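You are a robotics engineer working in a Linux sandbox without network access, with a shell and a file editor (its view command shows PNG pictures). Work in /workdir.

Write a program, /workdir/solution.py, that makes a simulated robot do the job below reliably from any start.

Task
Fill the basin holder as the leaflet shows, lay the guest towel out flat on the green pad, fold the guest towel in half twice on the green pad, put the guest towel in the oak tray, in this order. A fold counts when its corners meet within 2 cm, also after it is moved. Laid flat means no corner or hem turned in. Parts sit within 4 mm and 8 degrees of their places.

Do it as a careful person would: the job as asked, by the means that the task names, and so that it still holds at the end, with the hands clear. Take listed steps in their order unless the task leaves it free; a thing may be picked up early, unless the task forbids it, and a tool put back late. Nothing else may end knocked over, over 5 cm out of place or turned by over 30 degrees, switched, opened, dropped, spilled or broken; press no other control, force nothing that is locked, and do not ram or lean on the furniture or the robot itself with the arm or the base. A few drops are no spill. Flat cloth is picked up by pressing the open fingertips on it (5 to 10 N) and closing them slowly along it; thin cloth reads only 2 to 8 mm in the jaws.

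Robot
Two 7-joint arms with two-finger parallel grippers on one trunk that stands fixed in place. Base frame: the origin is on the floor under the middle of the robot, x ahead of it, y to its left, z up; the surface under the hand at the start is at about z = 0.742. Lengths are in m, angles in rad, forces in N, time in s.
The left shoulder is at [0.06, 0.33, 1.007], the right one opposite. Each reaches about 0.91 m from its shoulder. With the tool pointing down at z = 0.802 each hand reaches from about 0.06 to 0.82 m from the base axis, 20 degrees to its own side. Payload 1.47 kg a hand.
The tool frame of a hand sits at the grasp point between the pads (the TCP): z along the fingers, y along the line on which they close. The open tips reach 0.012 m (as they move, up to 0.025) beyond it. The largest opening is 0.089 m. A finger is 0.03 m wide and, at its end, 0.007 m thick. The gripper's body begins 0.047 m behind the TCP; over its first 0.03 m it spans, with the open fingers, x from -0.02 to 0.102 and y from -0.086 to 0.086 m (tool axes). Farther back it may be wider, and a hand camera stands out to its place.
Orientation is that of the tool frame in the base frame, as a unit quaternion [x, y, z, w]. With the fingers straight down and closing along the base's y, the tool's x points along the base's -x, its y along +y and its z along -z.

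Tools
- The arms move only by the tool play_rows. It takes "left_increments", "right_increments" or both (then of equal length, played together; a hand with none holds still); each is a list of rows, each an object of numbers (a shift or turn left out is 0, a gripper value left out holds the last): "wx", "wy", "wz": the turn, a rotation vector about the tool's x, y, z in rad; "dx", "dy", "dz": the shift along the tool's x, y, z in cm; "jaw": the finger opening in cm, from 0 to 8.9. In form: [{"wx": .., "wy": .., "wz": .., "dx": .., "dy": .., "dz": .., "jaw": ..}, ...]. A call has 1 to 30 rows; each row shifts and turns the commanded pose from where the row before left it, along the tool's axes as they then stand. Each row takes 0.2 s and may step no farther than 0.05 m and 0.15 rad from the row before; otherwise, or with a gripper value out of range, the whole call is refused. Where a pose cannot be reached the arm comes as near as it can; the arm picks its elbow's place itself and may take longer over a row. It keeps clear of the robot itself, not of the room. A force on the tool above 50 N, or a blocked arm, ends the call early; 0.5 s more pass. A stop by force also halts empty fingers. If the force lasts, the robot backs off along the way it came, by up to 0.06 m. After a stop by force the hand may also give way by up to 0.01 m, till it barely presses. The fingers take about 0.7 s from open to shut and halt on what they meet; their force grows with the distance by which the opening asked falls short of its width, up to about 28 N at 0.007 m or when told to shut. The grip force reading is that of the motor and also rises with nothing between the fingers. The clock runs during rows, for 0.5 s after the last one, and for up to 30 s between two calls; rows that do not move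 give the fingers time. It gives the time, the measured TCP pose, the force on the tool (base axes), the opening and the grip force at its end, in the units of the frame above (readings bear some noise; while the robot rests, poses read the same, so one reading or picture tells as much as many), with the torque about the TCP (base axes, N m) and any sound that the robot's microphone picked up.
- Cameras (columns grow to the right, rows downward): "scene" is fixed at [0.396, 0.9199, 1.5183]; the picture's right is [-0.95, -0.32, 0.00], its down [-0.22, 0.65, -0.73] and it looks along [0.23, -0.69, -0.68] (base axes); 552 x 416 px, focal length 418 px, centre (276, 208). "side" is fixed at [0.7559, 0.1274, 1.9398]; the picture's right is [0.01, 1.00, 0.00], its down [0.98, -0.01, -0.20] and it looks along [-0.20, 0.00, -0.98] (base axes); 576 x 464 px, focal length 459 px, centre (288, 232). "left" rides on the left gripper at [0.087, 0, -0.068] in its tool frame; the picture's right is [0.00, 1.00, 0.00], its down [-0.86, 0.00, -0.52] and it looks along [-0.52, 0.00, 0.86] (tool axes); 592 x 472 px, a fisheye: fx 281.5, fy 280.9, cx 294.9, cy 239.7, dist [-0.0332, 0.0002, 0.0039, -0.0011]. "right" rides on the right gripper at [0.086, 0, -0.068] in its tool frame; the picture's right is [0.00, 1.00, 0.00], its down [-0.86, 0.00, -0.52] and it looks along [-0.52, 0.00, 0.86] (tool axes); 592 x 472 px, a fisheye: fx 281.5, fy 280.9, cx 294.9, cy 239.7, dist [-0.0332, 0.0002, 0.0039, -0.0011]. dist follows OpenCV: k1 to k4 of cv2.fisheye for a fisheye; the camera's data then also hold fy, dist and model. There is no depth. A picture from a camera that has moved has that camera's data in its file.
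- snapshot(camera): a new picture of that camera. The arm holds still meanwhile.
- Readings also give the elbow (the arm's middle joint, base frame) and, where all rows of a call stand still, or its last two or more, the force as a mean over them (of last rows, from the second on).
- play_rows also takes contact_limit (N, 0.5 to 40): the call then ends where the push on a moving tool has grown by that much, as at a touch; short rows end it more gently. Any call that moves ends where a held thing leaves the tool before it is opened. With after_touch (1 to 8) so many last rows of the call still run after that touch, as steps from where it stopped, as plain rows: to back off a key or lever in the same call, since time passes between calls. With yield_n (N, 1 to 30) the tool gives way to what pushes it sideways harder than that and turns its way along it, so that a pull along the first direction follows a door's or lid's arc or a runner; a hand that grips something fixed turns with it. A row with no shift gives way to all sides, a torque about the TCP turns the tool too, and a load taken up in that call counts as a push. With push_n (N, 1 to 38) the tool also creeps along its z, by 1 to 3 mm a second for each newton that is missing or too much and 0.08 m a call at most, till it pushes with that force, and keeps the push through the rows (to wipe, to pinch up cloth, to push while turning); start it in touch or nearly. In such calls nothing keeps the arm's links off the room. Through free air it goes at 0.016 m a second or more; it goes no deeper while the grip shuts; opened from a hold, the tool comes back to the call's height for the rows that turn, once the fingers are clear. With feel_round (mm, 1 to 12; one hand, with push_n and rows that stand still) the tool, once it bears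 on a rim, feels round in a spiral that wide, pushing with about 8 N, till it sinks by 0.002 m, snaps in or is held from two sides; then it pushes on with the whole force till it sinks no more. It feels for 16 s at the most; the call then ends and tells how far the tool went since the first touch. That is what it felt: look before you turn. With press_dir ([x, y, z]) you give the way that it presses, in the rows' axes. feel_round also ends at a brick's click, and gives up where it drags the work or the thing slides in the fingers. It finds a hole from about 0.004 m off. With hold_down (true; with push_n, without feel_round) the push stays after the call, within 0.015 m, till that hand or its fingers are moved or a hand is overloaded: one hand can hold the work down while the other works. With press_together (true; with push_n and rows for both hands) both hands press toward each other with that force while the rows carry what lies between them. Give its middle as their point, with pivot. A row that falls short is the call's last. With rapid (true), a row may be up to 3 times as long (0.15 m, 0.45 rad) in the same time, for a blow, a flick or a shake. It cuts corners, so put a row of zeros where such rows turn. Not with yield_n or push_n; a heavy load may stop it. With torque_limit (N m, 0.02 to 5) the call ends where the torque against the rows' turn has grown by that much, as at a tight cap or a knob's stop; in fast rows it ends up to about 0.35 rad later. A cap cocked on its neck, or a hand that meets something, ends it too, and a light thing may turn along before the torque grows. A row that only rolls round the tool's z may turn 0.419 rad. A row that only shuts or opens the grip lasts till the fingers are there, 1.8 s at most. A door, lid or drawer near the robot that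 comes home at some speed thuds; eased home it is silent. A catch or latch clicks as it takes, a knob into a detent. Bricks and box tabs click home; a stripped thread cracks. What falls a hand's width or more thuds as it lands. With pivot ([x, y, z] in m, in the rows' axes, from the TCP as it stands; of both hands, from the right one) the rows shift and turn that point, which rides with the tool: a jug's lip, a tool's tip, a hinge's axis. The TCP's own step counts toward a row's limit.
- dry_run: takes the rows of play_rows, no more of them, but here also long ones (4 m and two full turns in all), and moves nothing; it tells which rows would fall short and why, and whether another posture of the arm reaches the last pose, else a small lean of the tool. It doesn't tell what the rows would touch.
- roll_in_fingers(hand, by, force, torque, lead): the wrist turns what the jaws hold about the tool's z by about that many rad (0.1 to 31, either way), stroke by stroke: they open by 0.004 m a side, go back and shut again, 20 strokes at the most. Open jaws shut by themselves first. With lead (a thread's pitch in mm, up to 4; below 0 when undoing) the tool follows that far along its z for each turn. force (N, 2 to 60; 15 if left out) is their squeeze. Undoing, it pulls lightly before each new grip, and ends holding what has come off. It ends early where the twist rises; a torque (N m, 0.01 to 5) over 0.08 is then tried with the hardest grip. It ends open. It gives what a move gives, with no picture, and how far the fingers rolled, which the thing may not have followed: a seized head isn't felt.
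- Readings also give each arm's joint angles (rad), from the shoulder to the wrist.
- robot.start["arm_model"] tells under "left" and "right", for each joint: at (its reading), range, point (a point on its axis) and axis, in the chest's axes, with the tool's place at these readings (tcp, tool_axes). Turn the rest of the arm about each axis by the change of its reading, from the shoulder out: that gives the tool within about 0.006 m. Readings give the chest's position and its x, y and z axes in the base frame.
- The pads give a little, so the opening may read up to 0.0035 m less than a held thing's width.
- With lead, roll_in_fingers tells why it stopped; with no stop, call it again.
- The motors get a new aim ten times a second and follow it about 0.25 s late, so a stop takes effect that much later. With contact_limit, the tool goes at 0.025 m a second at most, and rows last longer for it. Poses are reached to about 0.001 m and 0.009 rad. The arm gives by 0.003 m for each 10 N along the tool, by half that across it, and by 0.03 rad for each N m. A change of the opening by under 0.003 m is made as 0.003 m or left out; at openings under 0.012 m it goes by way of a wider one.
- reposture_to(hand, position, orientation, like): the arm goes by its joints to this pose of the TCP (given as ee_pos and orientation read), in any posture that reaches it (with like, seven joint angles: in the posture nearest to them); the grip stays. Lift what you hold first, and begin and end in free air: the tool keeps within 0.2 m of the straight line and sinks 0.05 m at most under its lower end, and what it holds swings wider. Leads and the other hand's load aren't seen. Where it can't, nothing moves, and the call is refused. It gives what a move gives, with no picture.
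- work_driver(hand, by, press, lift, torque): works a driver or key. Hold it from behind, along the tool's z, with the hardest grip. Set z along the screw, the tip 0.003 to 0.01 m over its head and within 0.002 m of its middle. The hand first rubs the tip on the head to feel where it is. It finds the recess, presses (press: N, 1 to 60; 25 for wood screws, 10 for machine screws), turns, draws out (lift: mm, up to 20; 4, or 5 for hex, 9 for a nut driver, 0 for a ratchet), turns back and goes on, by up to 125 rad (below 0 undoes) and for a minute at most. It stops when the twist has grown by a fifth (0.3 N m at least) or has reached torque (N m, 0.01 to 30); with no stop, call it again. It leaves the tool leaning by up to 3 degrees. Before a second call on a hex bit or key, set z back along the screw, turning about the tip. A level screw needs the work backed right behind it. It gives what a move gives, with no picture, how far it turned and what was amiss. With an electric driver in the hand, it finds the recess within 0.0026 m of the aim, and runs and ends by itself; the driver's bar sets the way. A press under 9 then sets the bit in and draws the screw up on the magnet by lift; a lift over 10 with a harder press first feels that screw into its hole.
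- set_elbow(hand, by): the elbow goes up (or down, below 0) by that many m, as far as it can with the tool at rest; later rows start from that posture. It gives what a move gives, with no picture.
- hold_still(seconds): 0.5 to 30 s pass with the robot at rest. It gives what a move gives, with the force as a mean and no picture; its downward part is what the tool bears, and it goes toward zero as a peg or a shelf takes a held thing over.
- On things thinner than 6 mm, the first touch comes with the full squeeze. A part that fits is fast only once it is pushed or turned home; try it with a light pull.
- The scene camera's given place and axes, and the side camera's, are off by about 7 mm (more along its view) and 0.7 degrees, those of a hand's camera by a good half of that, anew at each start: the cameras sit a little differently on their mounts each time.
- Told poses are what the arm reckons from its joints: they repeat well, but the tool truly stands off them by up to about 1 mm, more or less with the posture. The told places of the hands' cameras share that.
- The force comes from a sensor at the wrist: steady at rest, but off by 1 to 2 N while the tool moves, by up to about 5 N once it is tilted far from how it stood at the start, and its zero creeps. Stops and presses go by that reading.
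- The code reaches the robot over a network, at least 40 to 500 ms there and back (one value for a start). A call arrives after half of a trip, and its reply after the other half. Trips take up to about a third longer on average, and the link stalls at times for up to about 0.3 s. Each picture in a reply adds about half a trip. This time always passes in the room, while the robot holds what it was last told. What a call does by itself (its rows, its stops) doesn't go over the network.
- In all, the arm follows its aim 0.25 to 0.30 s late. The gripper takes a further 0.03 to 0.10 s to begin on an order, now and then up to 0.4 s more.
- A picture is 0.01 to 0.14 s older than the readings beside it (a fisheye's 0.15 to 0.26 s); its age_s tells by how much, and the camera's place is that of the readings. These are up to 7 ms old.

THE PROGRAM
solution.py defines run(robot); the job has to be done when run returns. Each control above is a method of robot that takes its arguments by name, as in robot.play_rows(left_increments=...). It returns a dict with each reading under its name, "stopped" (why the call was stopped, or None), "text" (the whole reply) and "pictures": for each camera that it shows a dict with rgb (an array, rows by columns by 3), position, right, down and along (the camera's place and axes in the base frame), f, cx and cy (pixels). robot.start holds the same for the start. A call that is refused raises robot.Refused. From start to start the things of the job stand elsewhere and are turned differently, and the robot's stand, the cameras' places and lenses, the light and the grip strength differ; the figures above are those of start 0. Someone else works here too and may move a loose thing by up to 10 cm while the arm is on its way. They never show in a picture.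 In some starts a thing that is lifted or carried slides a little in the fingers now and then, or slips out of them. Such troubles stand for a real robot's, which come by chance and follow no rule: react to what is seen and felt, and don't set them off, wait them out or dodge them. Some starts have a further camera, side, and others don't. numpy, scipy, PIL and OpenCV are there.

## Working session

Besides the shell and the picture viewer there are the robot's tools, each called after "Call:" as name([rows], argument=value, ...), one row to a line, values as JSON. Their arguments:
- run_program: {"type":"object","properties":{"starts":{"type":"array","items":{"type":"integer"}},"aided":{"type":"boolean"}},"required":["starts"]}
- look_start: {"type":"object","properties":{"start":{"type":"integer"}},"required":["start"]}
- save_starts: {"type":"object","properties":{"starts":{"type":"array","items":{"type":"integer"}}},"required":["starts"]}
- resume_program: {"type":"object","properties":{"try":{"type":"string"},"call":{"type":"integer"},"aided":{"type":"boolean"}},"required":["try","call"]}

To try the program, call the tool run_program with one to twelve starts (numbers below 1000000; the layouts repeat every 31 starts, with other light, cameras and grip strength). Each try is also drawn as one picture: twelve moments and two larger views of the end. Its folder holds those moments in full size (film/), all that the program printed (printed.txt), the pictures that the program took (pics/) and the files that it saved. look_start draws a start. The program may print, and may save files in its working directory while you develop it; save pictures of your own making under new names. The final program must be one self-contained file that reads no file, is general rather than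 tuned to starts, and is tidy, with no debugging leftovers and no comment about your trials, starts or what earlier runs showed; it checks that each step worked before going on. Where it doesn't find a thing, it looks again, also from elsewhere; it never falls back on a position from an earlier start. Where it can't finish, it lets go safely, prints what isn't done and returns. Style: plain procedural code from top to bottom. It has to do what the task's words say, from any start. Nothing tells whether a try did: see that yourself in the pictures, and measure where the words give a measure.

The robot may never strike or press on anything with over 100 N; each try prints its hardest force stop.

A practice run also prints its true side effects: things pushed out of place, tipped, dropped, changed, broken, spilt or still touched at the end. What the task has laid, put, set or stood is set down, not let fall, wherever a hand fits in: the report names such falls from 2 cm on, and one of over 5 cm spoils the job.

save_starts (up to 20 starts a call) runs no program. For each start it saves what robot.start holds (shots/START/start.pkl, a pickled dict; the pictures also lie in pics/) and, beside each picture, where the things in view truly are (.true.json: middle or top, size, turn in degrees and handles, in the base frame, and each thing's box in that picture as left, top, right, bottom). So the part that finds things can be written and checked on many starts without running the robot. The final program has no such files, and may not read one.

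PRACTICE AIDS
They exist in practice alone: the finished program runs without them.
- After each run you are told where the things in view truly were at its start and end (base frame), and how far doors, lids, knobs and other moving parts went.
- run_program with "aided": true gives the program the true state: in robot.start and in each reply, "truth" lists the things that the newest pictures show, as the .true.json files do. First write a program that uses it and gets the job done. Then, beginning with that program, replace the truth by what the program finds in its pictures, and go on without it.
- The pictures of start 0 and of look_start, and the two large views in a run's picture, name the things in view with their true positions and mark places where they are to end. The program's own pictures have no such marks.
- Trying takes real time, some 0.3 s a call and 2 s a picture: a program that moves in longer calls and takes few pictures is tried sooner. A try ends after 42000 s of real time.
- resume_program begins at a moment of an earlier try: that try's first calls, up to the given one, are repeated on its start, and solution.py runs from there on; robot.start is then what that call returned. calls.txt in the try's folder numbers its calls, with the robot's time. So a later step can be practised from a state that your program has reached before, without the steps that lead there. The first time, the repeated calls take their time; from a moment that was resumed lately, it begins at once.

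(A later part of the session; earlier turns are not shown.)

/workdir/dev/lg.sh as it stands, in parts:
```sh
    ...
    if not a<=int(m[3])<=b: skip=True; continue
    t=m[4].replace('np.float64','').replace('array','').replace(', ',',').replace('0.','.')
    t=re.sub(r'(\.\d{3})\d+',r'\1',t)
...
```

Call:
run_program(starts=[11,14,1,19,6,12,22,24,27,28,2,9], aided=true)

```text
start 11: the program ran to its end; ended at 409 s after 236 calls; force stops 0; side effects: none; picture: runs/030_start11/film.png
truly, at the start (base frame, m): basin holder middle [0.504, 0.355, 0.755], turned -174.0 degrees; toothbrush tube middle [0.718, 0.491, 0.79], turned -90.0 degrees; tooth beaker middle [0.518, 0.509, 0.783], turned 89.0 degrees; mouthwash bottle middle [0.617, 0.542, 0.782], turned -160.0 degrees; hand cream bottle middle [0.449, 0.499, 0.782], turned 149.0 degrees; wrapped soap middle [0.672, 0.343, 0.762], turned 22.0 degrees; guest towel middle [0.594, 0.037, 0.765], its own corners [[0.483, 0.002, 0.745], [0.587, -0.043, 0.745], [0.739, -0.045, 0.745], [0.503, 0.016, 0.791]], 25% lying open; green pad top [0.578, 0.05, 0.742], turned -90.0 degrees; towel tray top [0.538, -0.34, 0.746], turned -90.0 degrees
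truly, at the end (base frame, m): basin holder middle [0.503, 0.354, 0.755], turned -174.0 degrees; toothbrush tube middle [0.606, 0.365, 0.798], turned 165.0 degrees; tooth beaker middle [0.555, 0.359, 0.791], turned 69.0 degrees; mouthwash bottle middle [0.501, 0.353, 0.789], turned -175.0 degrees; hand cream bottle middle [0.454, 0.349, 0.789], turned 34.0 degrees; wrapped soap middle [0.407, 0.344, 0.77], turned -173.0 degrees; guest towel middle [0.594, 0.037, 0.765], its own corners [[0.483, 0.002, 0.745], [0.587, -0.043, 0.745], [0.739, -0.045, 0.745], [0.503, 0.016, 0.791]], 25% lying open; green pad top [0.578, 0.05, 0.742], turned -90.0 degrees; towel tray top [0.538, -0.34, 0.746], turned -90.0 degrees; oak tray middle [0.538, -0.34, 0.754], turned -90.0 degrees
Trying again, as the harness tipped the tooth beaker
Trying again, as the harness tipped the hand cream bottle
Trying again, as the harness tipped the wrapped soap
holder done

start 14: the program ran to its end; ended at 567 s after 326 calls; force stops 0; side effects: none; picture: runs/030_start14/film.png
truly, at the start (base frame, m): basin holder middle [0.524, 0.283, 0.756], turned 17.0 degrees; toothbrush tube middle [0.598, 0.434, 0.79], turned -110.0 degrees; tooth beaker middle [0.443, 0.404, 0.783], turned -18.0 degrees; mouthwash bottle middle [0.72, 0.471, 0.782], turned 160.0 degrees; hand cream bottle middle [0.548, 0.451, 0.782], turned 150.0 degrees; wrapped soap middle [0.749, 0.351, 0.762], turned 179.0 degrees; guest towel middle [0.67, -0.004, 0.764], its own corners [[0.558, -0.017, 0.745], [0.662, -0.081, 0.746], [0.81, -0.112, 0.745], [0.582, -0.01, 0.805]], 26% lying open; green pad top [0.628, 0.0, 0.742], turned -90.0 degrees; towel tray top [0.588, -0.39, 0.746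], turned -90.0 degrees; oak tray middle [0.588, -0.39, 0.754], turned -90.0 degrees
truly, at the end (base frame, m): basin holder middle [0.504, 0.265, 0.757], turned 33.0 degrees; toothbrush tube middle [0.418, 0.21, 0.801], turned -138.0 degrees; tooth beaker middle [0.461, 0.238, 0.793], turned -15.0 degrees; mouthwash bottle middle [0.507, 0.268, 0.791], turned -179.0 degrees; hand cream bottle middle [0.547, 0.293, 0.791], turned -164.0 degrees; wrapped soap middle [0.69, 0.34, 0.749], turned -159.0 degrees; guest towel middle [0.67, -0.004, 0.764], its own corners [[0.558, -0.017, 0.745], [0.662, -0.081, 0.746], [0.81, -0.112, 0.745], [0.582, -0.01, 0.805]], 26% lying open; towel tray top [0.588, -0.39, 0.746], turned -90.0 degrees; oak tray middle [0.588, -0.39, 0.754], turned -90.0 degrees; basin set leaflet middle [0.955, 0.487, 0.873], turned -76.0 degrees
Trying again, as the harness tipped the toothbrush tube
Trying again, as the harness tipped the mouthwash bottle
Trying again, as a move was cut short: stopped in row 5 (left hand): the held thing left the tool; the commanded pose is now the measured one
Trying again, as a move was cut short: stopped in row 13 (left hand): the held thing left the tool; the commanded pose is now the measured one
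Trying again, as the fingers met something on their way to the wrapped soap
Trying again, as the fingers met something on their way to the wrapped soap
Trying again, as the fingers met something on their way to the wrapped soap
Trying again, as the fingers met something on their way to the wrapped soap
Trying again, as the fingers met something on their way to the wrapped soap
Stopping, as not all parts could be put in the holder

start 1: the program ran to its end; ended at 632 s after 357 calls; force stops 0; side effects: none; picture: runs/030_start1/film.png
truly, at the start (base frame, m): basin holder middle [0.63, 0.32, 0.755], turned 174.0 degrees; toothbrush tube middle [0.857, 0.379, 0.79], turned -126.0 degrees; tooth beaker middle [0.556, 0.471, 0.783], turned -85.0 degrees; mouthwash bottle middle [0.7, 0.47, 0.782], turned -135.0 degrees; hand cream bottle middle [0.476, 0.45, 0.782], turned -165.0 degrees; wrapped soap middle [0.637, 0.478, 0.762], turned 85.0 degrees; guest towel middle [0.626, -0.018, 0.764], its own corners [[0.511, -0.042, 0.745], [0.615, -0.096, 0.745], [0.759, -0.117, 0.745], [0.531, -0.035, 0.787]], 26% lying open; green pad top [0.678, 0.0, 0.742], turned -90.0 degrees; towel tray top [0.638, -0.39, 0.746], turned -90.0 degrees; oak tray middle [0.638, -0.39, 0.754], turned -90.0 degrees
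truly, at the end (base frame, m): basin holder middle [0.628, 0.296, 0.755], turned -180.0 degrees; toothbrush tube middle [0.731, 0.296, 0.798], turned -30.0 degrees; tooth beaker middle [0.68, 0.296, 0.791], turned -103.0 degrees; mouthwash bottle middle [0.625, 0.297, 0.789], turned -29.0 degrees; hand cream bottle middle [0.577, 0.296, 0.789], turned 180.0 degrees; wrapped soap middle [0.531, 0.296, 0.77], turned -179.0 degrees; guest towel middle [0.626, -0.018, 0.764], its own corners [[0.511, -0.042, 0.745], [0.615, -0.096, 0.745], [0.759, -0.117, 0.745], [0.531, -0.035, 0.787]], 26% lying open; green pad top [0.678, 0.0, 0.742], turned -90.0 degrees; towel tray top [0.638, -0.39, 0.746], turned -90.0 degrees; oak tray middle [0.638, -0.39, 0.754], turned -90.0 degrees
Trying again, as the harness tipped the tooth beaker
Trying again, as the harness tipped the mouthwash bottle
Trying again, as the harness tipped the wrapped soap
Trying again, as the fingers missed the wrapped soap
holder done

start 19: the program ran to its end; ended at 441 s after 264 calls; force stops 0; side effects: none; picture: runs/030_start19/film.png
truly, at the start (base frame, m): basin holder middle [0.633, 0.42, 0.755], turned 95.0 degrees; toothbrush tube middle [0.669, 0.208, 0.79], turned -112.0 degrees; tooth beaker middle [0.462, 0.415, 0.783], turned 83.0 degrees; mouthwash bottle middle [0.781, 0.233, 0.782], turned -68.0 degrees; hand cream bottle middle [0.616, 0.199, 0.782], turned -146.0 degrees; wrapped soap middle [0.724, 0.232, 0.762], turned 175.0 degrees; guest towel middle [0.604, -0.027, 0.764], its own corners [[0.491, -0.037, 0.745], [0.589, -0.102, 0.745], [0.704, -0.155, 0.745], [0.519, -0.04, 0.809]], 26% lying open; green pad top [0.628, -0.1, 0.742],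 turned -90.0 degrees; towel tray top [0.588, -0.49, 0.746], turned -90.0 degrees
truly, at the end (base frame, m): basin holder middle [0.637, 0.42, 0.755], turned 91.0 degrees; toothbrush tube middle [0.64, 0.318, 0.798], turned 146.0 degrees; tooth beaker middle [0.638, 0.368, 0.791], turned 130.0 degrees; mouthwash bottle middle [0.638, 0.424, 0.789], turned 35.0 degrees; hand cream bottle middle [0.636, 0.47, 0.789], turned 154.0 degrees; wrapped soap middle [0.636, 0.516, 0.77], turned -89.0 degrees; guest towel middle [0.604, -0.027, 0.764], its own corners [[0.491, -0.037, 0.745], [0.589, -0.102, 0.745], [0.704, -0.155, 0.745], [0.519, -0.04, 0.809]], 26% lying open; green pad top [0.628, -0.1, 0.742], turned -90.0 degrees; towel tray top [0.588, -0.49, 0.746], turned -90.0 degrees; oak tray middle [0.588, -0.49, 0.754], turned -90.0 degrees
Trying again, as the harness tipped the toothbrush tube
Trying again, as the harness tipped the tooth beaker
Trying again, as the tooth beaker is not seen in its socket
Trying again, as a move was cut short: stopped in row 13 (left hand): the held thing left the tool; the commanded pose is now the measured one
Trying again, as a move was cut short: stopped in row 13 (left hand): the held thing left the tool; the commanded pose is now the measured one
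Trying again, as a move was cut short: stopped in row 6 (left hand): the held thing left the tool; the commanded pose is now the measured one
holder done

start 6: the program ran to its end; ended at 291 s after 173 calls; force stops 0; side effects: none; picture: runs/030_start6/film.png
truly, at the start (base frame, m): basin holder middle [0.558, 0.221, 0.757], turned -41.0 degrees; toothbrush tube middle [0.802, 0.235, 0.79], turned -85.0 degrees; tooth beaker middle [0.379, 0.26, 0.783], turned 114.0 degrees; mouthwash bottle middle [0.653, 0.433, 0.782], turned -161.0 degrees; hand cream bottle middle [0.381, 0.414, 0.782], turned -19.0 degrees; wrapped soap middle [0.749, 0.311, 0.762], turned -42.0 degrees; guest towel middle [0.584, -0.06, 0.764], its own corners [[0.476, -0.083, 0.745], [0.576, -0.137, 0.746], [0.728, -0.145, 0.745], [0.489, -0.077, 0.795]], 26% lying open; green pad top [0.578, -0.05, 0.742], turned -90.0 degrees; towel tray top [0.538, -0.44, 0.746], turned -90.0 degrees; oak tray middle [0.538, -0.44, 0.754], turned -90.0 degrees
truly, at the end (base frame, m): basin holder middle [0.559, 0.22, 0.757], turned -41.0 degrees; toothbrush tube middle [0.481, 0.288, 0.799], turned -61.0 degrees; tooth beaker middle [0.52, 0.254, 0.792], turned 117.0 degrees; mouthwash bottle middle [0.561, 0.219, 0.791], turned 138.0 degrees; hand cream bottle middle [0.598, 0.188, 0.792], turned -48.0 degrees; wrapped soap middle [0.632, 0.156, 0.773], turned -41.0 degrees; guest towel middle [0.584, -0.06, 0.764], its own corners [[0.476, -0.083, 0.745], [0.576, -0.137, 0.746], [0.728, -0.145, 0.745], [0.489, -0.077, 0.795]], 26% lying open; green pad top [0.578, -0.05, 0.742], turned -90.0 degrees; towel tray top [0.538, -0.44, 0.746], turned -90.0 degrees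; oak tray middle [0.538, -0.44, 0.754], turned -90.0 degrees
Trying again, as a move was cut short: stopped in row 6 (left hand): the held thing left the tool; the commanded pose is now the measured one
Trying again, as the harness tipped the tooth beaker
Trying again, as a move was cut short: stopped in row 6 (left hand): the held thing left the tool; the commanded pose is now the measured one
holder done

start 12: the program ran to its end; ended at 428 s after 259 calls; force stops 0; side effects: none; picture: runs/030_start12/film.png
truly, at the start (base frame, m): basin holder middle [0.549, 0.236, 0.757], turned 132.0 degrees; toothbrush tube middle [0.695, 0.258, 0.79], turned -83.0 degrees; tooth beaker middle [0.483, 0.469, 0.783], turned 72.0 degrees; mouthwash bottle middle [0.766, 0.441, 0.782], turned 124.0 degrees; hand cream bottle middle [0.614, 0.451, 0.782], turned 138.0 degrees; wrapped soap middle [0.79, 0.297, 0.762], turned -175.0 degrees; guest towel middle [0.655, -0.099, 0.764], its own corners [[0.549, -0.135, 0.745], [0.646, -0.173, 0.745], [0.799, -0.183, 0.745], [0.56, -0.123, 0.788]], 27% lying open; green pad top [0.628, -0.05, 0.742], turned -90.0 degrees; towel tray top [0.588, -0.44, 0.746], turned -90.0 degrees
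truly, at the end (base frame, m): basin holder middle [0.546, 0.236, 0.757], turned 130.0 degrees; toothbrush tube middle [0.612, 0.158, 0.801], turned -120.0 degrees; tooth beaker middle [0.579, 0.197, 0.793], turned 31.0 degrees; mouthwash bottle middle [0.545, 0.238, 0.791], turned 57.0 degrees; hand cream bottle middle [0.514, 0.275, 0.791], turned 93.0 degrees; wrapped soap middle [0.485, 0.31, 0.771], turned -50.0 degrees; guest towel middle [0.655, -0.099, 0.764], its own corners [[0.549, -0.135, 0.745], [0.646, -0.173, 0.745], [0.799, -0.183, 0.745], [0.56, -0.123, 0.788]], 27% lying open; green pad top [0.628, -0.05, 0.742], turned -90.0 degrees; towel tray top [0.588, -0.44, 0.746], turned -90.0 degrees; oak tray middle [0.588, -0.44, 0.754], turned -90.0 degrees
Trying again, as the harness tipped the toothbrush tube
Trying again, as the harness tipped the tooth beaker
Trying again, as the harness tipped the wrapped soap
holder done

start 22: the program ran to its end; ended at 452 s after 255 calls; force stops 0; side effects: none; picture: runs/030_start22/film.png
truly, at the start (base frame, m): basin holder middle [0.552, 0.235, 0.757], turned 152.0 degrees; toothbrush tube middle [0.662, 0.405, 0.79], turned -122.0 degrees; tooth beaker middle [0.372, 0.334, 0.783], turned -79.0 degrees; mouthwash bottle middle [0.593, 0.385, 0.782], turned -17.0 degrees; hand cream bottle middle [0.457, 0.381, 0.782], turned -58.0 degrees; wrapped soap middle [0.727, 0.334, 0.762], turned 58.0 degrees; guest towel middle [0.574, -0.093, 0.763], its own corners [[0.473, -0.144, 0.745], [0.562, -0.17, 0.753], [0.706, -0.191, 0.745], [0.498, -0.119, 0.805]], 27% lying open; green pad top [0.578, -0.05, 0.742], turned -90.0 degrees; towel tray top [0.538, -0.44, 0.746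], turned -90.0 degrees; oak tray middle [0.538, -0.44, 0.754], turned -90.0 degrees
truly, at the end (base frame, m): basin holder middle [0.552, 0.234, 0.757], turned 150.0 degrees; toothbrush tube middle [0.641, 0.183, 0.8], turned -63.0 degrees; tooth beaker middle [0.597, 0.209, 0.792], turned -123.0 degrees; mouthwash bottle middle [0.55, 0.236, 0.791], turned 86.0 degrees; hand cream bottle middle [0.508, 0.259, 0.791], turned -73.0 degrees; wrapped soap middle [0.468, 0.281, 0.771], turned 150.0 degrees; guest towel middle [0.574, -0.093, 0.763], its own corners [[0.473, -0.144, 0.745], [0.562, -0.17, 0.753], [0.706, -0.191, 0.745], [0.498, -0.119, 0.805]], 27% lying open; green pad top [0.578, -0.05, 0.742], turned -90.0 degrees; towel tray top [0.538, -0.44, 0.746], turned -90.0 degrees; oak tray middle [0.538, -0.44, 0.754], turned -90.0 degrees
Trying again, as the harness tipped the tooth beaker
Trying again, as the harness tipped the mouthwash bottle
Trying again, as the harness tipped the wrapped soap
Trying again, as a move was cut short: stopped in row 6 (left hand): the held thing left the tool; the commanded pose is now the measured one
holder done

start 24: the program ran to its end; ended at 526 s after 263 calls; force stops 0; side effects: none; picture: runs/030_start24/film.png
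truly, at the start (base frame, m): basin holder middle [0.374, 0.201, 0.756], turned -84.0 degrees; toothbrush tube middle [0.619, 0.286, 0.79], turned -59.0 degrees; tooth beaker middle [0.412, 0.404, 0.783], turned 154.0 degrees; mouthwash bottle middle [0.623, 0.23, 0.782], turned -73.0 degrees; hand cream bottle middle [0.466, 0.282, 0.782], turned -95.0 degrees; wrapped soap middle [0.688, 0.286, 0.762], turned -60.0 degrees; guest towel middle [0.539, -0.164, 0.764], its own corners [[0.427, -0.14, 0.745], [0.513, -0.236, 0.745], [0.67, -0.287, 0.745], [0.446, -0.165, 0.8]], 27% lying open; green pad top [0.528, -0.1, 0.742], turned -90.0 degrees; towel tray top [0.488, -0.49, 0.746], turned -90.0 degrees; oak tray middle [0.488, -0.49, 0.754], turned -90.0 degrees
truly, at the end (base frame, m): basin holder middle [0.321, 0.214, 0.756], turned -102.0 degrees; toothbrush tube middle [0.342, 0.314, 0.798], turned -152.0 degrees; tooth beaker middle [0.332, 0.264, 0.791], turned 72.0 degrees; mouthwash bottle middle [0.32, 0.211, 0.791], turned 112.0 degrees; hand cream bottle middle [0.31, 0.165, 0.791], turned -35.0 degrees; wrapped soap middle [0.301, 0.119, 0.773], turned -102.0 degrees; guest towel middle [0.539, -0.164, 0.764], its own corners [[0.427, -0.14, 0.745], [0.513, -0.236, 0.745], [0.67, -0.287, 0.745], [0.446, -0.165, 0.8]], 27% lying open; green pad top [0.528, -0.1, 0.742], turned -90.0 degrees; towel tray top [0.488, -0.49, 0.746], turned -90.0 degrees; oak tray middle [0.488, -0.49, 0.754], turned -90.0 degrees
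Trying again, as the harness tipped the tooth beaker
Trying again, as the harness tipped the mouthwash bottle
Trying again, as the holder is no longer where it was
Trying again, as the harness tipped the wrapped soap
holder done

start 27: the program ran to its end; ended at 532 s after 268 calls; force stops 0; side effects: none; picture: runs/030_start27/film.png
truly, at the start (base frame, m): basin holder middle [0.45, 0.271, 0.756], turned 0.0 degrees; toothbrush tube middle [0.527, 0.36, 0.79], turned -96.0 degrees; tooth beaker middle [0.477, 0.451, 0.783], turned 134.0 degrees; mouthwash bottle middle [0.7, 0.385, 0.782], turned 93.0 degrees; hand cream bottle middle [0.718, 0.333, 0.782], turned 154.0 degrees; wrapped soap middle [0.668, 0.458, 0.762], turned 20.0 degrees; guest towel middle [0.525, -0.055, 0.765], its own corners [[0.412, -0.089, 0.745], [0.521, -0.137, 0.746], [0.669, -0.14, 0.747], [0.432, -0.081, 0.779]], 26% lying open; green pad top [0.528, 0.0, 0.742], turned -90.0 degrees; towel tray top [0.488, -0.39, 0.746], turned -90.0 degrees
truly, at the end (base frame, m): basin holder middle [0.446, 0.274, 0.756], turned 2.0 degrees; toothbrush tube middle [0.344, 0.272, 0.799], turned -116.0 degrees; tooth beaker middle [0.395, 0.274, 0.792], turned 105.0 degrees; mouthwash bottle middle [0.449, 0.275, 0.791], turned 50.0 degrees; hand cream bottle middle [0.497, 0.277, 0.791], turned 139.0 degrees; wrapped soap middle [0.542, 0.277, 0.772], turned -178.0 degrees; guest towel middle [0.525, -0.055, 0.765], its own corners [[0.412, -0.089, 0.745], [0.521, -0.137, 0.746], [0.669, -0.14, 0.747], [0.432, -0.081, 0.779]], 26% lying open; green pad top [0.528, 0.0, 0.742], turned -90.0 degrees; towel tray top [0.488, -0.39, 0.746], turned -90.0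 degrees; oak tray middle [0.488, -0.39, 0.754], turned -90.0 degrees
Trying again, as the harness tipped the tooth beaker
Trying again, as the harness tipped the mouthwash bottle
Trying again, as the harness tipped the wrapped soap
holder done

start 28: the program ran to its end; ended at 420 s after 240 calls; force stops 0; side effects: none; picture: runs/030_start28/film.png
truly, at the start (base frame, m): basin holder middle [0.594, 0.263, 0.757], turned 3.0 degrees; toothbrush tube middle [0.765, 0.382, 0.79], turned -62.0 degrees; tooth beaker middle [0.597, 0.392, 0.783], turned 86.0 degrees; mouthwash bottle middle [0.691, 0.517, 0.782], turned 107.0 degrees; hand cream bottle middle [0.399, 0.45, 0.782], turned -131.0 degrees; wrapped soap middle [0.514, 0.435, 0.762], turned -77.0 degrees; guest towel middle [0.677, -0.045, 0.763], its own corners [[0.567, -0.005, 0.745], [0.629, -0.107, 0.745], [0.755, -0.2, 0.749], [0.58, -0.022, 0.78]], 27% lying open; green pad top [0.628, 0.0, 0.742], turned -90.0 degrees; towel tray top [0.588, -0.39, 0.746], turned -90.0 degrees; oak tray middle [0.588, -0.39, 0.754], turned -90.0 degrees
truly, at the end (base frame, m): basin holder middle [0.594, 0.263, 0.757], turned 2.0 degrees; toothbrush tube middle [0.491, 0.26, 0.8], turned -79.0 degrees; tooth beaker middle [0.543, 0.262, 0.792], turned 87.0 degrees; mouthwash bottle middle [0.596, 0.264, 0.791], turned -116.0 degrees; hand cream bottle middle [0.645, 0.266, 0.791], turned -162.0 degrees; wrapped soap middle [0.69, 0.267, 0.772], turned -178.0 degrees; guest towel middle [0.677, -0.045, 0.763], its own corners [[0.567, -0.005, 0.745], [0.629, -0.107, 0.745], [0.755, -0.2, 0.749], [0.58, -0.022, 0.78]], 27% lying open; green pad top [0.628, 0.0, 0.742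], turned -90.0 degrees; towel tray top [0.588, -0.39, 0.746], turned -90.0 degrees; oak tray middle [0.588, -0.39, 0.754], turned -90.0 degrees
Trying again, as the harness tipped the tooth beaker
Trying again, as the harness tipped the mouthwash bottle
Trying again, as the fingers missed the mouthwash bottle
Trying again, as the harness tipped the wrapped soap
holder done

start 2: the program ran to its end; ended at 384 s after 240 calls; force stops 0; side effects: none; picture: runs/030_start2/film.png
truly, at the start (base frame, m): basin holder middle [0.614, 0.261, 0.755], turned -1.0 degrees; toothbrush tube middle [0.815, 0.367, 0.79], turned -60.0 degrees; tooth beaker middle [0.547, 0.507, 0.783], turned -5.0 degrees; mouthwash bottle middle [0.77, 0.438, 0.782], turned -53.0 degrees; hand cream bottle middle [0.461, 0.385, 0.782], turned 97.0 degrees; wrapped soap middle [0.632, 0.404, 0.762], turned 103.0 degrees; guest towel middle [0.594, -0.033, 0.764], its own corners [[0.475, -0.03, 0.745], [0.566, -0.099, 0.745], [0.742, -0.119, 0.745], [0.503, -0.047, 0.793]], 26% lying open; green pad top [0.628, -0.05, 0.742], turned -90.0 degrees; towel tray top [0.588, -0.44, 0.746], turned -90.0 degrees; oak tray middle [0.588, -0.44, 0.754], turned -90.0 degrees
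truly, at the end (base frame, m): basin holder middle [0.613, 0.261, 0.755], turned -1.0 degrees; toothbrush tube middle [0.512, 0.264, 0.798], turned -76.0 degrees; tooth beaker middle [0.562, 0.263, 0.791], turned 3.0 degrees; mouthwash bottle middle [0.616, 0.262, 0.789], turned 12.0 degrees; hand cream bottle middle [0.664, 0.261, 0.789], turned 66.0 degrees; wrapped soap middle [0.709, 0.26, 0.77], turned -2.0 degrees; guest towel middle [0.594, -0.033, 0.764], its own corners [[0.475, -0.03, 0.745], [0.566, -0.099, 0.745], [0.742, -0.119, 0.745], [0.503, -0.047, 0.793]], 26% lying open; green pad top [0.628, -0.05, 0.742], turned -90.0 degrees; towel tray top [0.588, -0.44, 0.746], turned -90.0 degrees; oak tray middle [0.588, -0.44, 0.754], turned -90.0 degrees
Trying again, as the harness tipped the tooth beaker
Trying again, as the harness tipped the mouthwash bottle
Trying again, as the harness tipped the wrapped soap
Trying again, as a move was cut short: stopped in row 5 (left hand): the held thing left the tool; the commanded pose is now the measured one
holder done

start 9: the program ran to its end; ended at 531 s after 248 calls; force stops 0; side effects: none; picture: runs/030_start9/film.png
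truly, at the start (base frame, m): basin holder middle [0.5, 0.264, 0.757], turned 123.0 degrees; toothbrush tube middle [0.625, 0.421, 0.79], turned -63.0 degrees; tooth beaker middle [0.349, 0.56, 0.783], turned -66.0 degrees; mouthwash bottle middle [0.559, 0.491, 0.782], turned 5.0 degrees; hand cream bottle middle [0.454, 0.49, 0.782], turned -164.0 degrees; wrapped soap middle [0.64, 0.348, 0.762], turned 43.0 degrees; guest towel middle [0.58, 0.021, 0.765], its own corners [[0.476, -0.04, 0.745], [0.575, -0.056, 0.751], [0.727, -0.049, 0.749], [0.499, -0.013, 0.798]], 26% lying open; towel tray top [0.488, -0.39, 0.746], turned -90.0 degrees; oak tray middle [0.488, -0.39, 0.754], turned -90.0 degrees
truly, at the end (base frame, m): basin holder middle [0.499, 0.26, 0.757], turned 116.0 degrees; toothbrush tube middle [0.546, 0.169, 0.801], turned -56.0 degrees; tooth beaker middle [0.523, 0.214, 0.793], turned -37.0 degrees; mouthwash bottle middle [0.499, 0.263, 0.791], turned 108.0 degrees; hand cream bottle middle [0.477, 0.305, 0.791], turned -125.0 degrees; wrapped soap middle [0.457, 0.346, 0.771], turned -64.0 degrees; guest towel middle [0.58, 0.021, 0.765], its own corners [[0.476, -0.04, 0.745], [0.575, -0.056, 0.751], [0.727, -0.049, 0.749], [0.499, -0.013, 0.798]], 26% lying open; green pad top [0.528, 0.0, 0.742], turned -90.0 degrees; towel tray top [0.488, -0.39, 0.746], turned -90.0 degrees; oak tray middle [0.488, -0.39, 0.754], turned -90.0 degrees
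Trying again, as the harness tipped the tooth beaker
Trying again, as the mouthwash bottle is not seen in its socket
Trying again, as the harness tipped the hand cream bottle
Trying again, as the harness tipped the wrapped soap
holder done
```

```bash
cd /workdir
F() { grep -vE 'seated\?|locate (tooth|basin|hand|mouth)|track basin|aim ERR|released|changed by as much' runs/030_start$1/log.txt | sed 's/np.float64//g; s/array//g; s/np\.//g' | cut -c1-200; }
F 14 | tail -62
```

```text
[258/1117 c142] TROUBLE a move was cut short: stopped in row 5 (left hand): the held thing left the tool; the commanded pose is now the measured one
[267/1161 c150] locate wrapped soap (([0.749, 0.351, 0.74 ]), False_) [((0.92), 0), ((0.42), 0), ((0.41), 0)]
[267/1161 c150] stock ERR tube[1, 0, 1] beak[0, 0, 1] blue[1, -1, 0] tilt90 foot0.734 pink[0, 0, -1] soap[0, 0, 0] yaw-0.7 hold[0, 0, 1] yaw0.3
[267/1163 c150] plan hand cream bottle [(([0.548, 0.451, 0.8  ]), (0.0), (0.0)), (([0.552, 0.162, 0.802]), (0.26), (0.0))]
[274/1187 c152] track hand cream bottle [-0.    -0.001  0.   ] 0.73
[281/1212 c157] gripped 0.0296 ERR pink[1, -1, -1] tilt0 foot0.74
[281/1212 c157] carry at 0.047 0.015
[303/1309 c171] locate wrapped soap (([0.749, 0.351, 0.74 ]), False_) [((0.94), 0), ((0.44), 0), ((0.43), 0)]
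[303/1309 c171] stock ERR tube[0, 0, 0] beak[0, 0, 1] blue[0, 0, 0] tilt90 foot0.734 pink[0, -1, -1] soap[0, 0, 0] yaw-1.0 hold[0, 0, 0] yaw0.4
[303/1310 c171] slide [-0.013 -0.032] 0.19957104919497093 [0.609 0.356 0.77 ]
[321/1386 c179] slid ERR hold[1, 0, 0] tilt1 foot0.74 yaw0.3
[332/1429 c187] locate wrapped soap (([0.749, 0.351, 0.74 ]), False_) [((0.93), 0), ((0.43), 0), ((0.4), 0)]
[332/1429 c187] stock ERR tube[0, 0, 0] beak[0, -2, 0] blue[1, -1, 0] tilt90 foot0.734 pink[0, -1, -1] soap[0, 0, 0] yaw-0.9 hold[0, 0, 0] yaw0.1
[332/1430 c187] plan mouthwash bottle [(([0.594, 0.424, 0.769]), (-0.48), (0.95)), (([0.668, 0.224, 0.811]), (1.57), (-0.62))]
[337/1447 c189] track mouthwash bottle [-0.001 -0.     0.   ] 0.86
[344/1475 c194] gripped 0.0300 ERR blue[0, -1, 0] tilt90 foot0.734
[371/1589 c208] locate wrapped soap (([0.75 , 0.351, 0.74 ]), False_) [((0.92), 0), ((0.42), 0), ((0.38), 0)]
[371/1589 c208] stock ERR tube[0, 0, 0] beak[0, -1, 0] blue[1, -1, -1] pink[0, -1, -1] soap[1, 0, 0] yaw-0.3 hold[1, 0, 0] yaw0.0
[371/1589 c208] plan mouthwash bottle [(([0.668, 0.209, 0.802]), (-0.26), (0.0)), (([0.506, 0.266, 0.811]), (0.52), (0.0))]
[376/1606 c210] track mouthwash bottle [-0.001 -0.     0.   ] 0.73
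[382/1627 c215] gripped 0.0296 ERR blue[0, 0, 0] tilt0 foot0.742
[382/1627 c215] carry at 0.047 0.011
[393/1688 c222] pushed -0.0012 ERR blue[0, 0, 0] tilt0 foot0.75
[400/1716 c227] plan hand cream bottle [(([0.551, 0.162, 0.802]), (-0.26), (0.0)), (([0.547, 0.292, 0.811]), (0.26), (0.0))]
[404/1727 c229] track hand cream bottle [-0.001  0.     0.   ] 0.8
[410/1751 c234] gripped 0.0300 ERR pink[0, 0, 0] tilt0 foot0.742
[410/1751 c234] carry at 0.122 0.028
[424/1816 c243] pushed -0.0015 ERR pink[0, -1, 0] tilt0 foot0.749
[431/1841 c248] plan wrapped soap [(([0.75 , 0.351, 0.79 ]), (-0.02), (0.0)), (([0.585, 0.317, 0.8  ]), (-2.57), (0.0))]
[435/1855 c250] track wrapped soap [ 0.001 -0.001  0.   ] 0.59
[435/1856 c250] locate wrapped soap (([0.749, 0.351, 0.74 ]), False_) [((0.66), 0), ((0.64), 0), ((0.64), 0)]
[442/1879 c255] gripped 0.0500 ERR soap[2, -1, -1] tilt0 foot0.74 yaw-0.1
[445/1893 c256]    ! play_rows heard: thud
[445/1893 c256]    ! play_rows stopped in row 13 (left hand): the held thing left the tool; the commanded pose is now the measured one
[445/1893 c256] TROUBLE a move was cut short: stopped in row 13 (left hand): the held thing left the tool; the commanded pose is now the measured one
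[454/1925 c263] locate wrapped soap (([0.712, 0.349, 0.749]), True_) [((0.79), 1), ((0.79), 1), ((0.78), 1)]
[454/1925 c263] stock ERR tube[1, -1, -1] beak[0, -1, 0] blue[-1, -2, 1] pink[0, 0, 1] soap[1, 0, 0] tilt90 foot0.74 yaw0.7 hold[1, 0, -1] yaw0.0
[454/1925 c263] plan wrapped soap [(([0.676, 0.334, 0.77 ]), (-2.76), (-0.35)), (([0.649, 0.438, 0.779]), (0.18), (1.22))]
[461/1947 c266] track wrapped soap [-0.  0.  0.] 0.64
[465/1961 c269] TROUBLE the fingers met something on their way to the wrapped soap
[478/2012 c277] locate wrapped soap (([0.712, 0.349, 0.749]), True_) [((0.76), 1), ((0.76), 1), ((0.76), 1)]
[478/2012 c277] stock ERR tube[0, 0, -1] beak[0, -1, 0] blue[-1, -1, 1] pink[0, 0, 1] soap[1, 0, 0] tilt90 foot0.74 yaw1.1 hold[1, 1, -1] yaw-0.0
[478/2013 c277] plan wrapped soap [(([0.676, 0.334, 0.77 ]), (-2.76), (-0.35)), (([0.649, 0.432, 0.779]), (0.17), (1.22))]
[484/2030 c279] track wrapped soap [ 0. -0.  0.] 0.61
[488/2044 c282] TROUBLE the fingers met something on their way to the wrapped soap
[503/2099 c291] locate wrapped soap (([0.712, 0.349, 0.749]), True_) [((0.78), 1), ((0.78), 1), ((0.77), 1)]
[503/2099 c291] stock ERR tube[1, -1, -1] beak[0, -1, 0] blue[0, -1, 1] pink[0, 0, 1] soap[1, 0, 0] tilt90 foot0.74 yaw1.1 hold[1, 0, -1] yaw-0.1
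[503/2100 c291] plan wrapped soap [(([0.676, 0.334, 0.77 ]), (-2.76), (-0.35)), (([0.649, 0.438, 0.779]), (0.18), (1.22))]
[509/2118 c293] track wrapped soap [-0. -0.  0.] 0.63
[514/2134 c296] TROUBLE the fingers met something on their way to the wrapped soap
[527/2181 c304] locate wrapped soap (([0.712, 0.349, 0.749]), True_) [((0.78), 1), ((0.78), 1), ((0.77), 1)]
[527/2181 c304] stock ERR tube[0, -1, -1] beak[0, -1, 0] blue[-1, -1, 1] pink[0, 0, 1] soap[1, 0, 0] tilt90 foot0.74 yaw0.9 hold[1, 0, -1] yaw-0.0
[527/2182 c304] plan wrapped soap [(([0.676, 0.334, 0.77 ]), (-2.76), (-0.35)), (([0.649, 0.436, 0.779]), (0.18), (1.22))]
[532/2200 c306] track wrapped soap [0. 0. 0.] 0.56
[532/2201 c306] locate wrapped soap (([0.675, 0.335, 0.74 ]), False_) [((0.53), 0), ((0.52), 0), ((0.49), 0)]
[537/2218 c309] TROUBLE the fingers met something on their way to the wrapped soap
[552/2273 c318] locate wrapped soap (([0.712, 0.349, 0.749]), True_) [((0.78), 1), ((0.78), 1), ((0.78), 1)]
[552/2273 c318] stock ERR tube[1, 0, 0] beak[1, -1, 0] blue[0, -1, 1] pink[0, 0, 1] soap[1, 1, 0] tilt90 foot0.74 yaw1.3 hold[1, 1, 0] yaw0.0
[552/2273 c318] plan wrapped soap [(([0.676, 0.334, 0.77 ]), (-2.75), (-0.35)), (([0.649, 0.434, 0.779]), (0.18), (1.22))]
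[560/2298 c321] track wrapped soap [-0.001 -0.     0.   ] 0.64
[564/2314 c324] TROUBLE the fingers met something on their way to the wrapped soap
[564/2314 c324] FAILED not all parts could be put in the holder
```

```bash
cd /workdir; F() { grep -vE 'seated\?|locate (tooth|basin|hand|mouth)|released|changed by as much' runs/030_start$1/log.txt | sed 's/np.float64//g; s/array//g; s/np\.//g' | cut -c1-190; }
F 24 | grep -B22 -A6 "no longer"; echo; F 1 | grep -B8 -A12 "missed"; echo; F 28 | grep -B6 -A6 "missed"; grep -h "leant\|ram\|blocked" runs/030_*/log.txt | cut -c1-150
```

```text
[147/651 c71] pushed -0.0022 ERR beak[1, -1, -1] tilt0 foot0.749
[154/677 c76] track basin holder [ 0.001 -0.    -0.   ] 0.91
[154/677 c76] plan mouthwash bottle [(([0.623, 0.229, 0.8  ]), (-0.26), (0.0)), (([0.376, 0.196, 0.811]), (-1.57), (0.0))]
[157/692 c78] track mouthwash bottle [ 0.    -0.001  0.   ] 0.68
[164/718 c83] gripped 0.0296 ERR blue[0, 0, 0] tilt0 foot0.74
[172/749 c86] TIPPED mouthwash bottle [0.519 0.209]
[172/749 c86] TROUBLE the harness tipped the mouthwash bottle
[183/789 c94] track basin holder [-0.001  0.002  0.001] 0.95
[183/791 c94] locate wrapped soap (([0.688, 0.285, 0.74 ]), False_) [((0.91), 0), ((0.5), 0), ((0.4), 0)]
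[183/791 c94] stock ERR tube[0, -1, 3] beak[1, 0, 2] blue[0, 0, 0] tilt90 foot0.735 pink[0, 0, -1] soap[0, -1, 0] yaw-1.9 hold[1, -1, 1] yaw-0.5
[183/792 c94] plan mouthwash bottle [(([0.58 , 0.178, 0.77 ]), (-0.46), (-0.35)), (([0.629, 0.081, 0.797]), (-2.09), (1.22))]
[189/810 c96] track mouthwash bottle [ 0.    -0.001  0.   ] 0.78
[196/839 c101] gripped 0.0296 ERR blue[1, 0, 0] tilt90 foot0.734
[223/954 c114] track basin holder [ 0.    -0.     0.001] 0.95
[223/956 c114] locate wrapped soap (([0.688, 0.285, 0.74 ]), False_) [((0.89), 0), ((0.42), 0), ((0.29), 0)]
[223/956 c114] stock ERR tube[0, -1, 3] beak[1, 0, 2] blue[0, -2, -1] pink[0, 0, -1] soap[0, -1, 0] yaw-1.9 hold[1, -1, 1] yaw-0.5
[223/957 c114] plan mouthwash bottle [(([0.622, 0.066, 0.802]), (-0.52), (0.0)), (([0.375, 0.198, 0.811]), (-1.57), (0.0))]
[228/977 c116] track mouthwash bottle [-0.  0.  0.] 0.77
[236/1010 c121] gripped 0.0299 ERR blue[0, 0, -1] tilt1 foot0.742
[236/1010 c121] carry at 0.047 0.01
[244/1056 c125] track basin holder [-0. -0. -0.] 0.17
[244/1057 c125] aim ERR hold[51, -13, 1] tilt1 foot0.74 yaw14.5
[244/1057 c125] TROUBLE the holder is no longer where it was
[244/1057 c125] carry at 0.047 0.011
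[266/1159 c139] track basin holder [-0.001 -0.001 -0.   ] 0.22
[281/1213 c145] track basin holder [-0.001  0.    -0.   ] 0.2
[281/1225 c145] locate wrapped soap (([0.688, 0.285, 0.74 ]), False_) [((0.92), 0), ((0.44), 0), ((0.39), 0)]
[281/1225 c145] stock ERR tube? beak? blue[0, -2, -1] pink[0, 0, -1] soap[0, -1, 0] yaw-1.7 hold[3, 0, 1] yaw-2.4
[302/1294 c151] track basin holder [-0.003 -0.     0.001] 0.9

[425/1709 c239] gripped 0.0499 ERR soap[-1, -1, 0] tilt0 foot0.74 yaw-0.2
[432/1734 c242] TIPPED wrapped soap [0.522 0.505]
[432/1734 c242] TROUBLE the harness tipped the wrapped soap
[443/1768 c250] track basin holder [-0. -0. -0.] 0.84
[443/1769 c250] locate wrapped soap (([0.527, 0.51 , 0.749]), True_) [((0.62), 1), ((0.61), 1), ((0.61), 1)]
[443/1769 c250] stock ERR tube[-2, 0, 2] beak[-1, 1, 1] blue[-1, -1, 2] pink[-1, 0, 2] soap[-2, 1, 0] tilt90 foot0.74 yaw-1.0 hold[-1, 0, 1] yaw0.5
[443/1770 c250] plan wrapped soap [(([0.564, 0.532, 0.771]), (0.52), (-0.5)), (([0.653, 0.409, 0.783]), (0.13), (1.07))]
[448/1787 c252] track wrapped soap [-0.001 -0.002  0.   ] 0.65
[455/1804 c256] TROUBLE the fingers missed the wrapped soap
[466/1841 c264] track basin holder [ 0. -0. -0.] 0.83
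[466/1841 c264] locate wrapped soap (([0.578, 0.547, 0.749]), True_) [((0.78), 1), ((0.78), 1), ((0.78), 1)]
[466/1841 c264] stock ERR tube[-2, 0, 1] beak[-1, 0, 1] blue[-1, -1, 2] pink[-1, -1, 2] soap[-2, 0, 0] tilt90 foot0.74 yaw-0.1 hold[-1, 0, 0] yaw0.6
[466/1842 c264] plan wrapped soap [(([0.611, 0.567, 0.77 ]), (0.56), (-0.35)), (([0.653, 0.409, 0.779]), (0.13), (1.22))]
[471/1858 c266] track wrapped soap [ 0.    -0.001  0.   ] 0.71
[478/1881 c271] gripped 0.0499 ERR soap[-2, -1, 0] tilt90 foot0.74 yaw-37.2
[490/1931 c275]    ! play_rows left hand out of reach, approached as far as the arm can: row 1 (row 1: joint 2, 5 at its end (1 is at the shoulder); short by 0.006 m and 0.017 rad)
[511/1998 c287] track basin holder [-0.  0.  0.] 0.82
[511/1999 c287] locate wrapped soap (([0.664, 0.41 , 0.749]), True_) [((0.72), 1), ((0.72), 1), ((0.72), 1)]
[511/1999 c287] stock ERR tube[-2, 0, 2] beak[-1, 1, 1] blue[-1, -1, 2] pink[-1, 0, 2] soap[-1, 0, 0] tilt90 foot0.74 yaw-0.0 hold[-1, 0, 1] yaw0.5
[511/2000 c287] plan wrapped soap [(([0.642, 0.407, 0.766]), (0.14), (0.0)), (([0.558, 0.478, 0.766]), (-1.05), (0.0))]
[516/2014 c289] track wrapped soap [-0.002 -0.001  0.   ] 0.8

[142/569 c82] TROUBLE the harness tipped the mouthwash bottle
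[152/610 c90] track basin holder [-0.    -0.001  0.   ] 0.88
[152/612 c90] locate wrapped soap (([0.514, 0.435, 0.74 ]), False_) [((0.88), 0), ((0.44), 0), ((0.4), 0)]
[152/612 c90] stock ERR tube[0, -1, 1] beak[0, -1, 1] blue[1, 0, 0] tilt90 foot0.736 pink[-1, 0, -1] soap[0, 0, 0] yaw-0.9 hold[0, 0, 0] yaw-0.7
[152/613 c90] plan mouthwash bottle [(([0.604, 0.479, 0.77 ]), (2.74), (-0.35)), (([0.631, 0.131, 0.797]), (0.52), (1.22))]
[163/649 c93] track mouthwash bottle [ 0. -0.  0.] 0.78
[170/670 c97] TROUBLE the fingers missed the mouthwash bottle
[183/723 c105] track basin holder [-0. -0. -0.] 0.89
[183/725 c105] locate wrapped soap (([0.514, 0.434, 0.74 ]), False_) [((0.92), 0), ((0.44), 0), ((0.34), 0)]
[183/725 c105] stock ERR tube[0, -1, 1] beak[0, -1, 1] blue[0, 1, 0] tilt90 foot0.734 pink[-1, 0, -1] soap[0, -1, 0] yaw-0.8 hold[0, 0, 0] yaw-0.8
[183/726 c105] plan mouthwash bottle [(([0.517, 0.543, 0.769]), (-0.73), (0.95)), (([0.682, 0.371, 0.809]), (-1.31), (-0.62))]
[189/744 c107] track mouthwash bottle [-0. -0.  0.] 0.78
[196/774 c112] gripped 0.0300 ERR blue[0, 0, 0] tilt90 foot0.734
```

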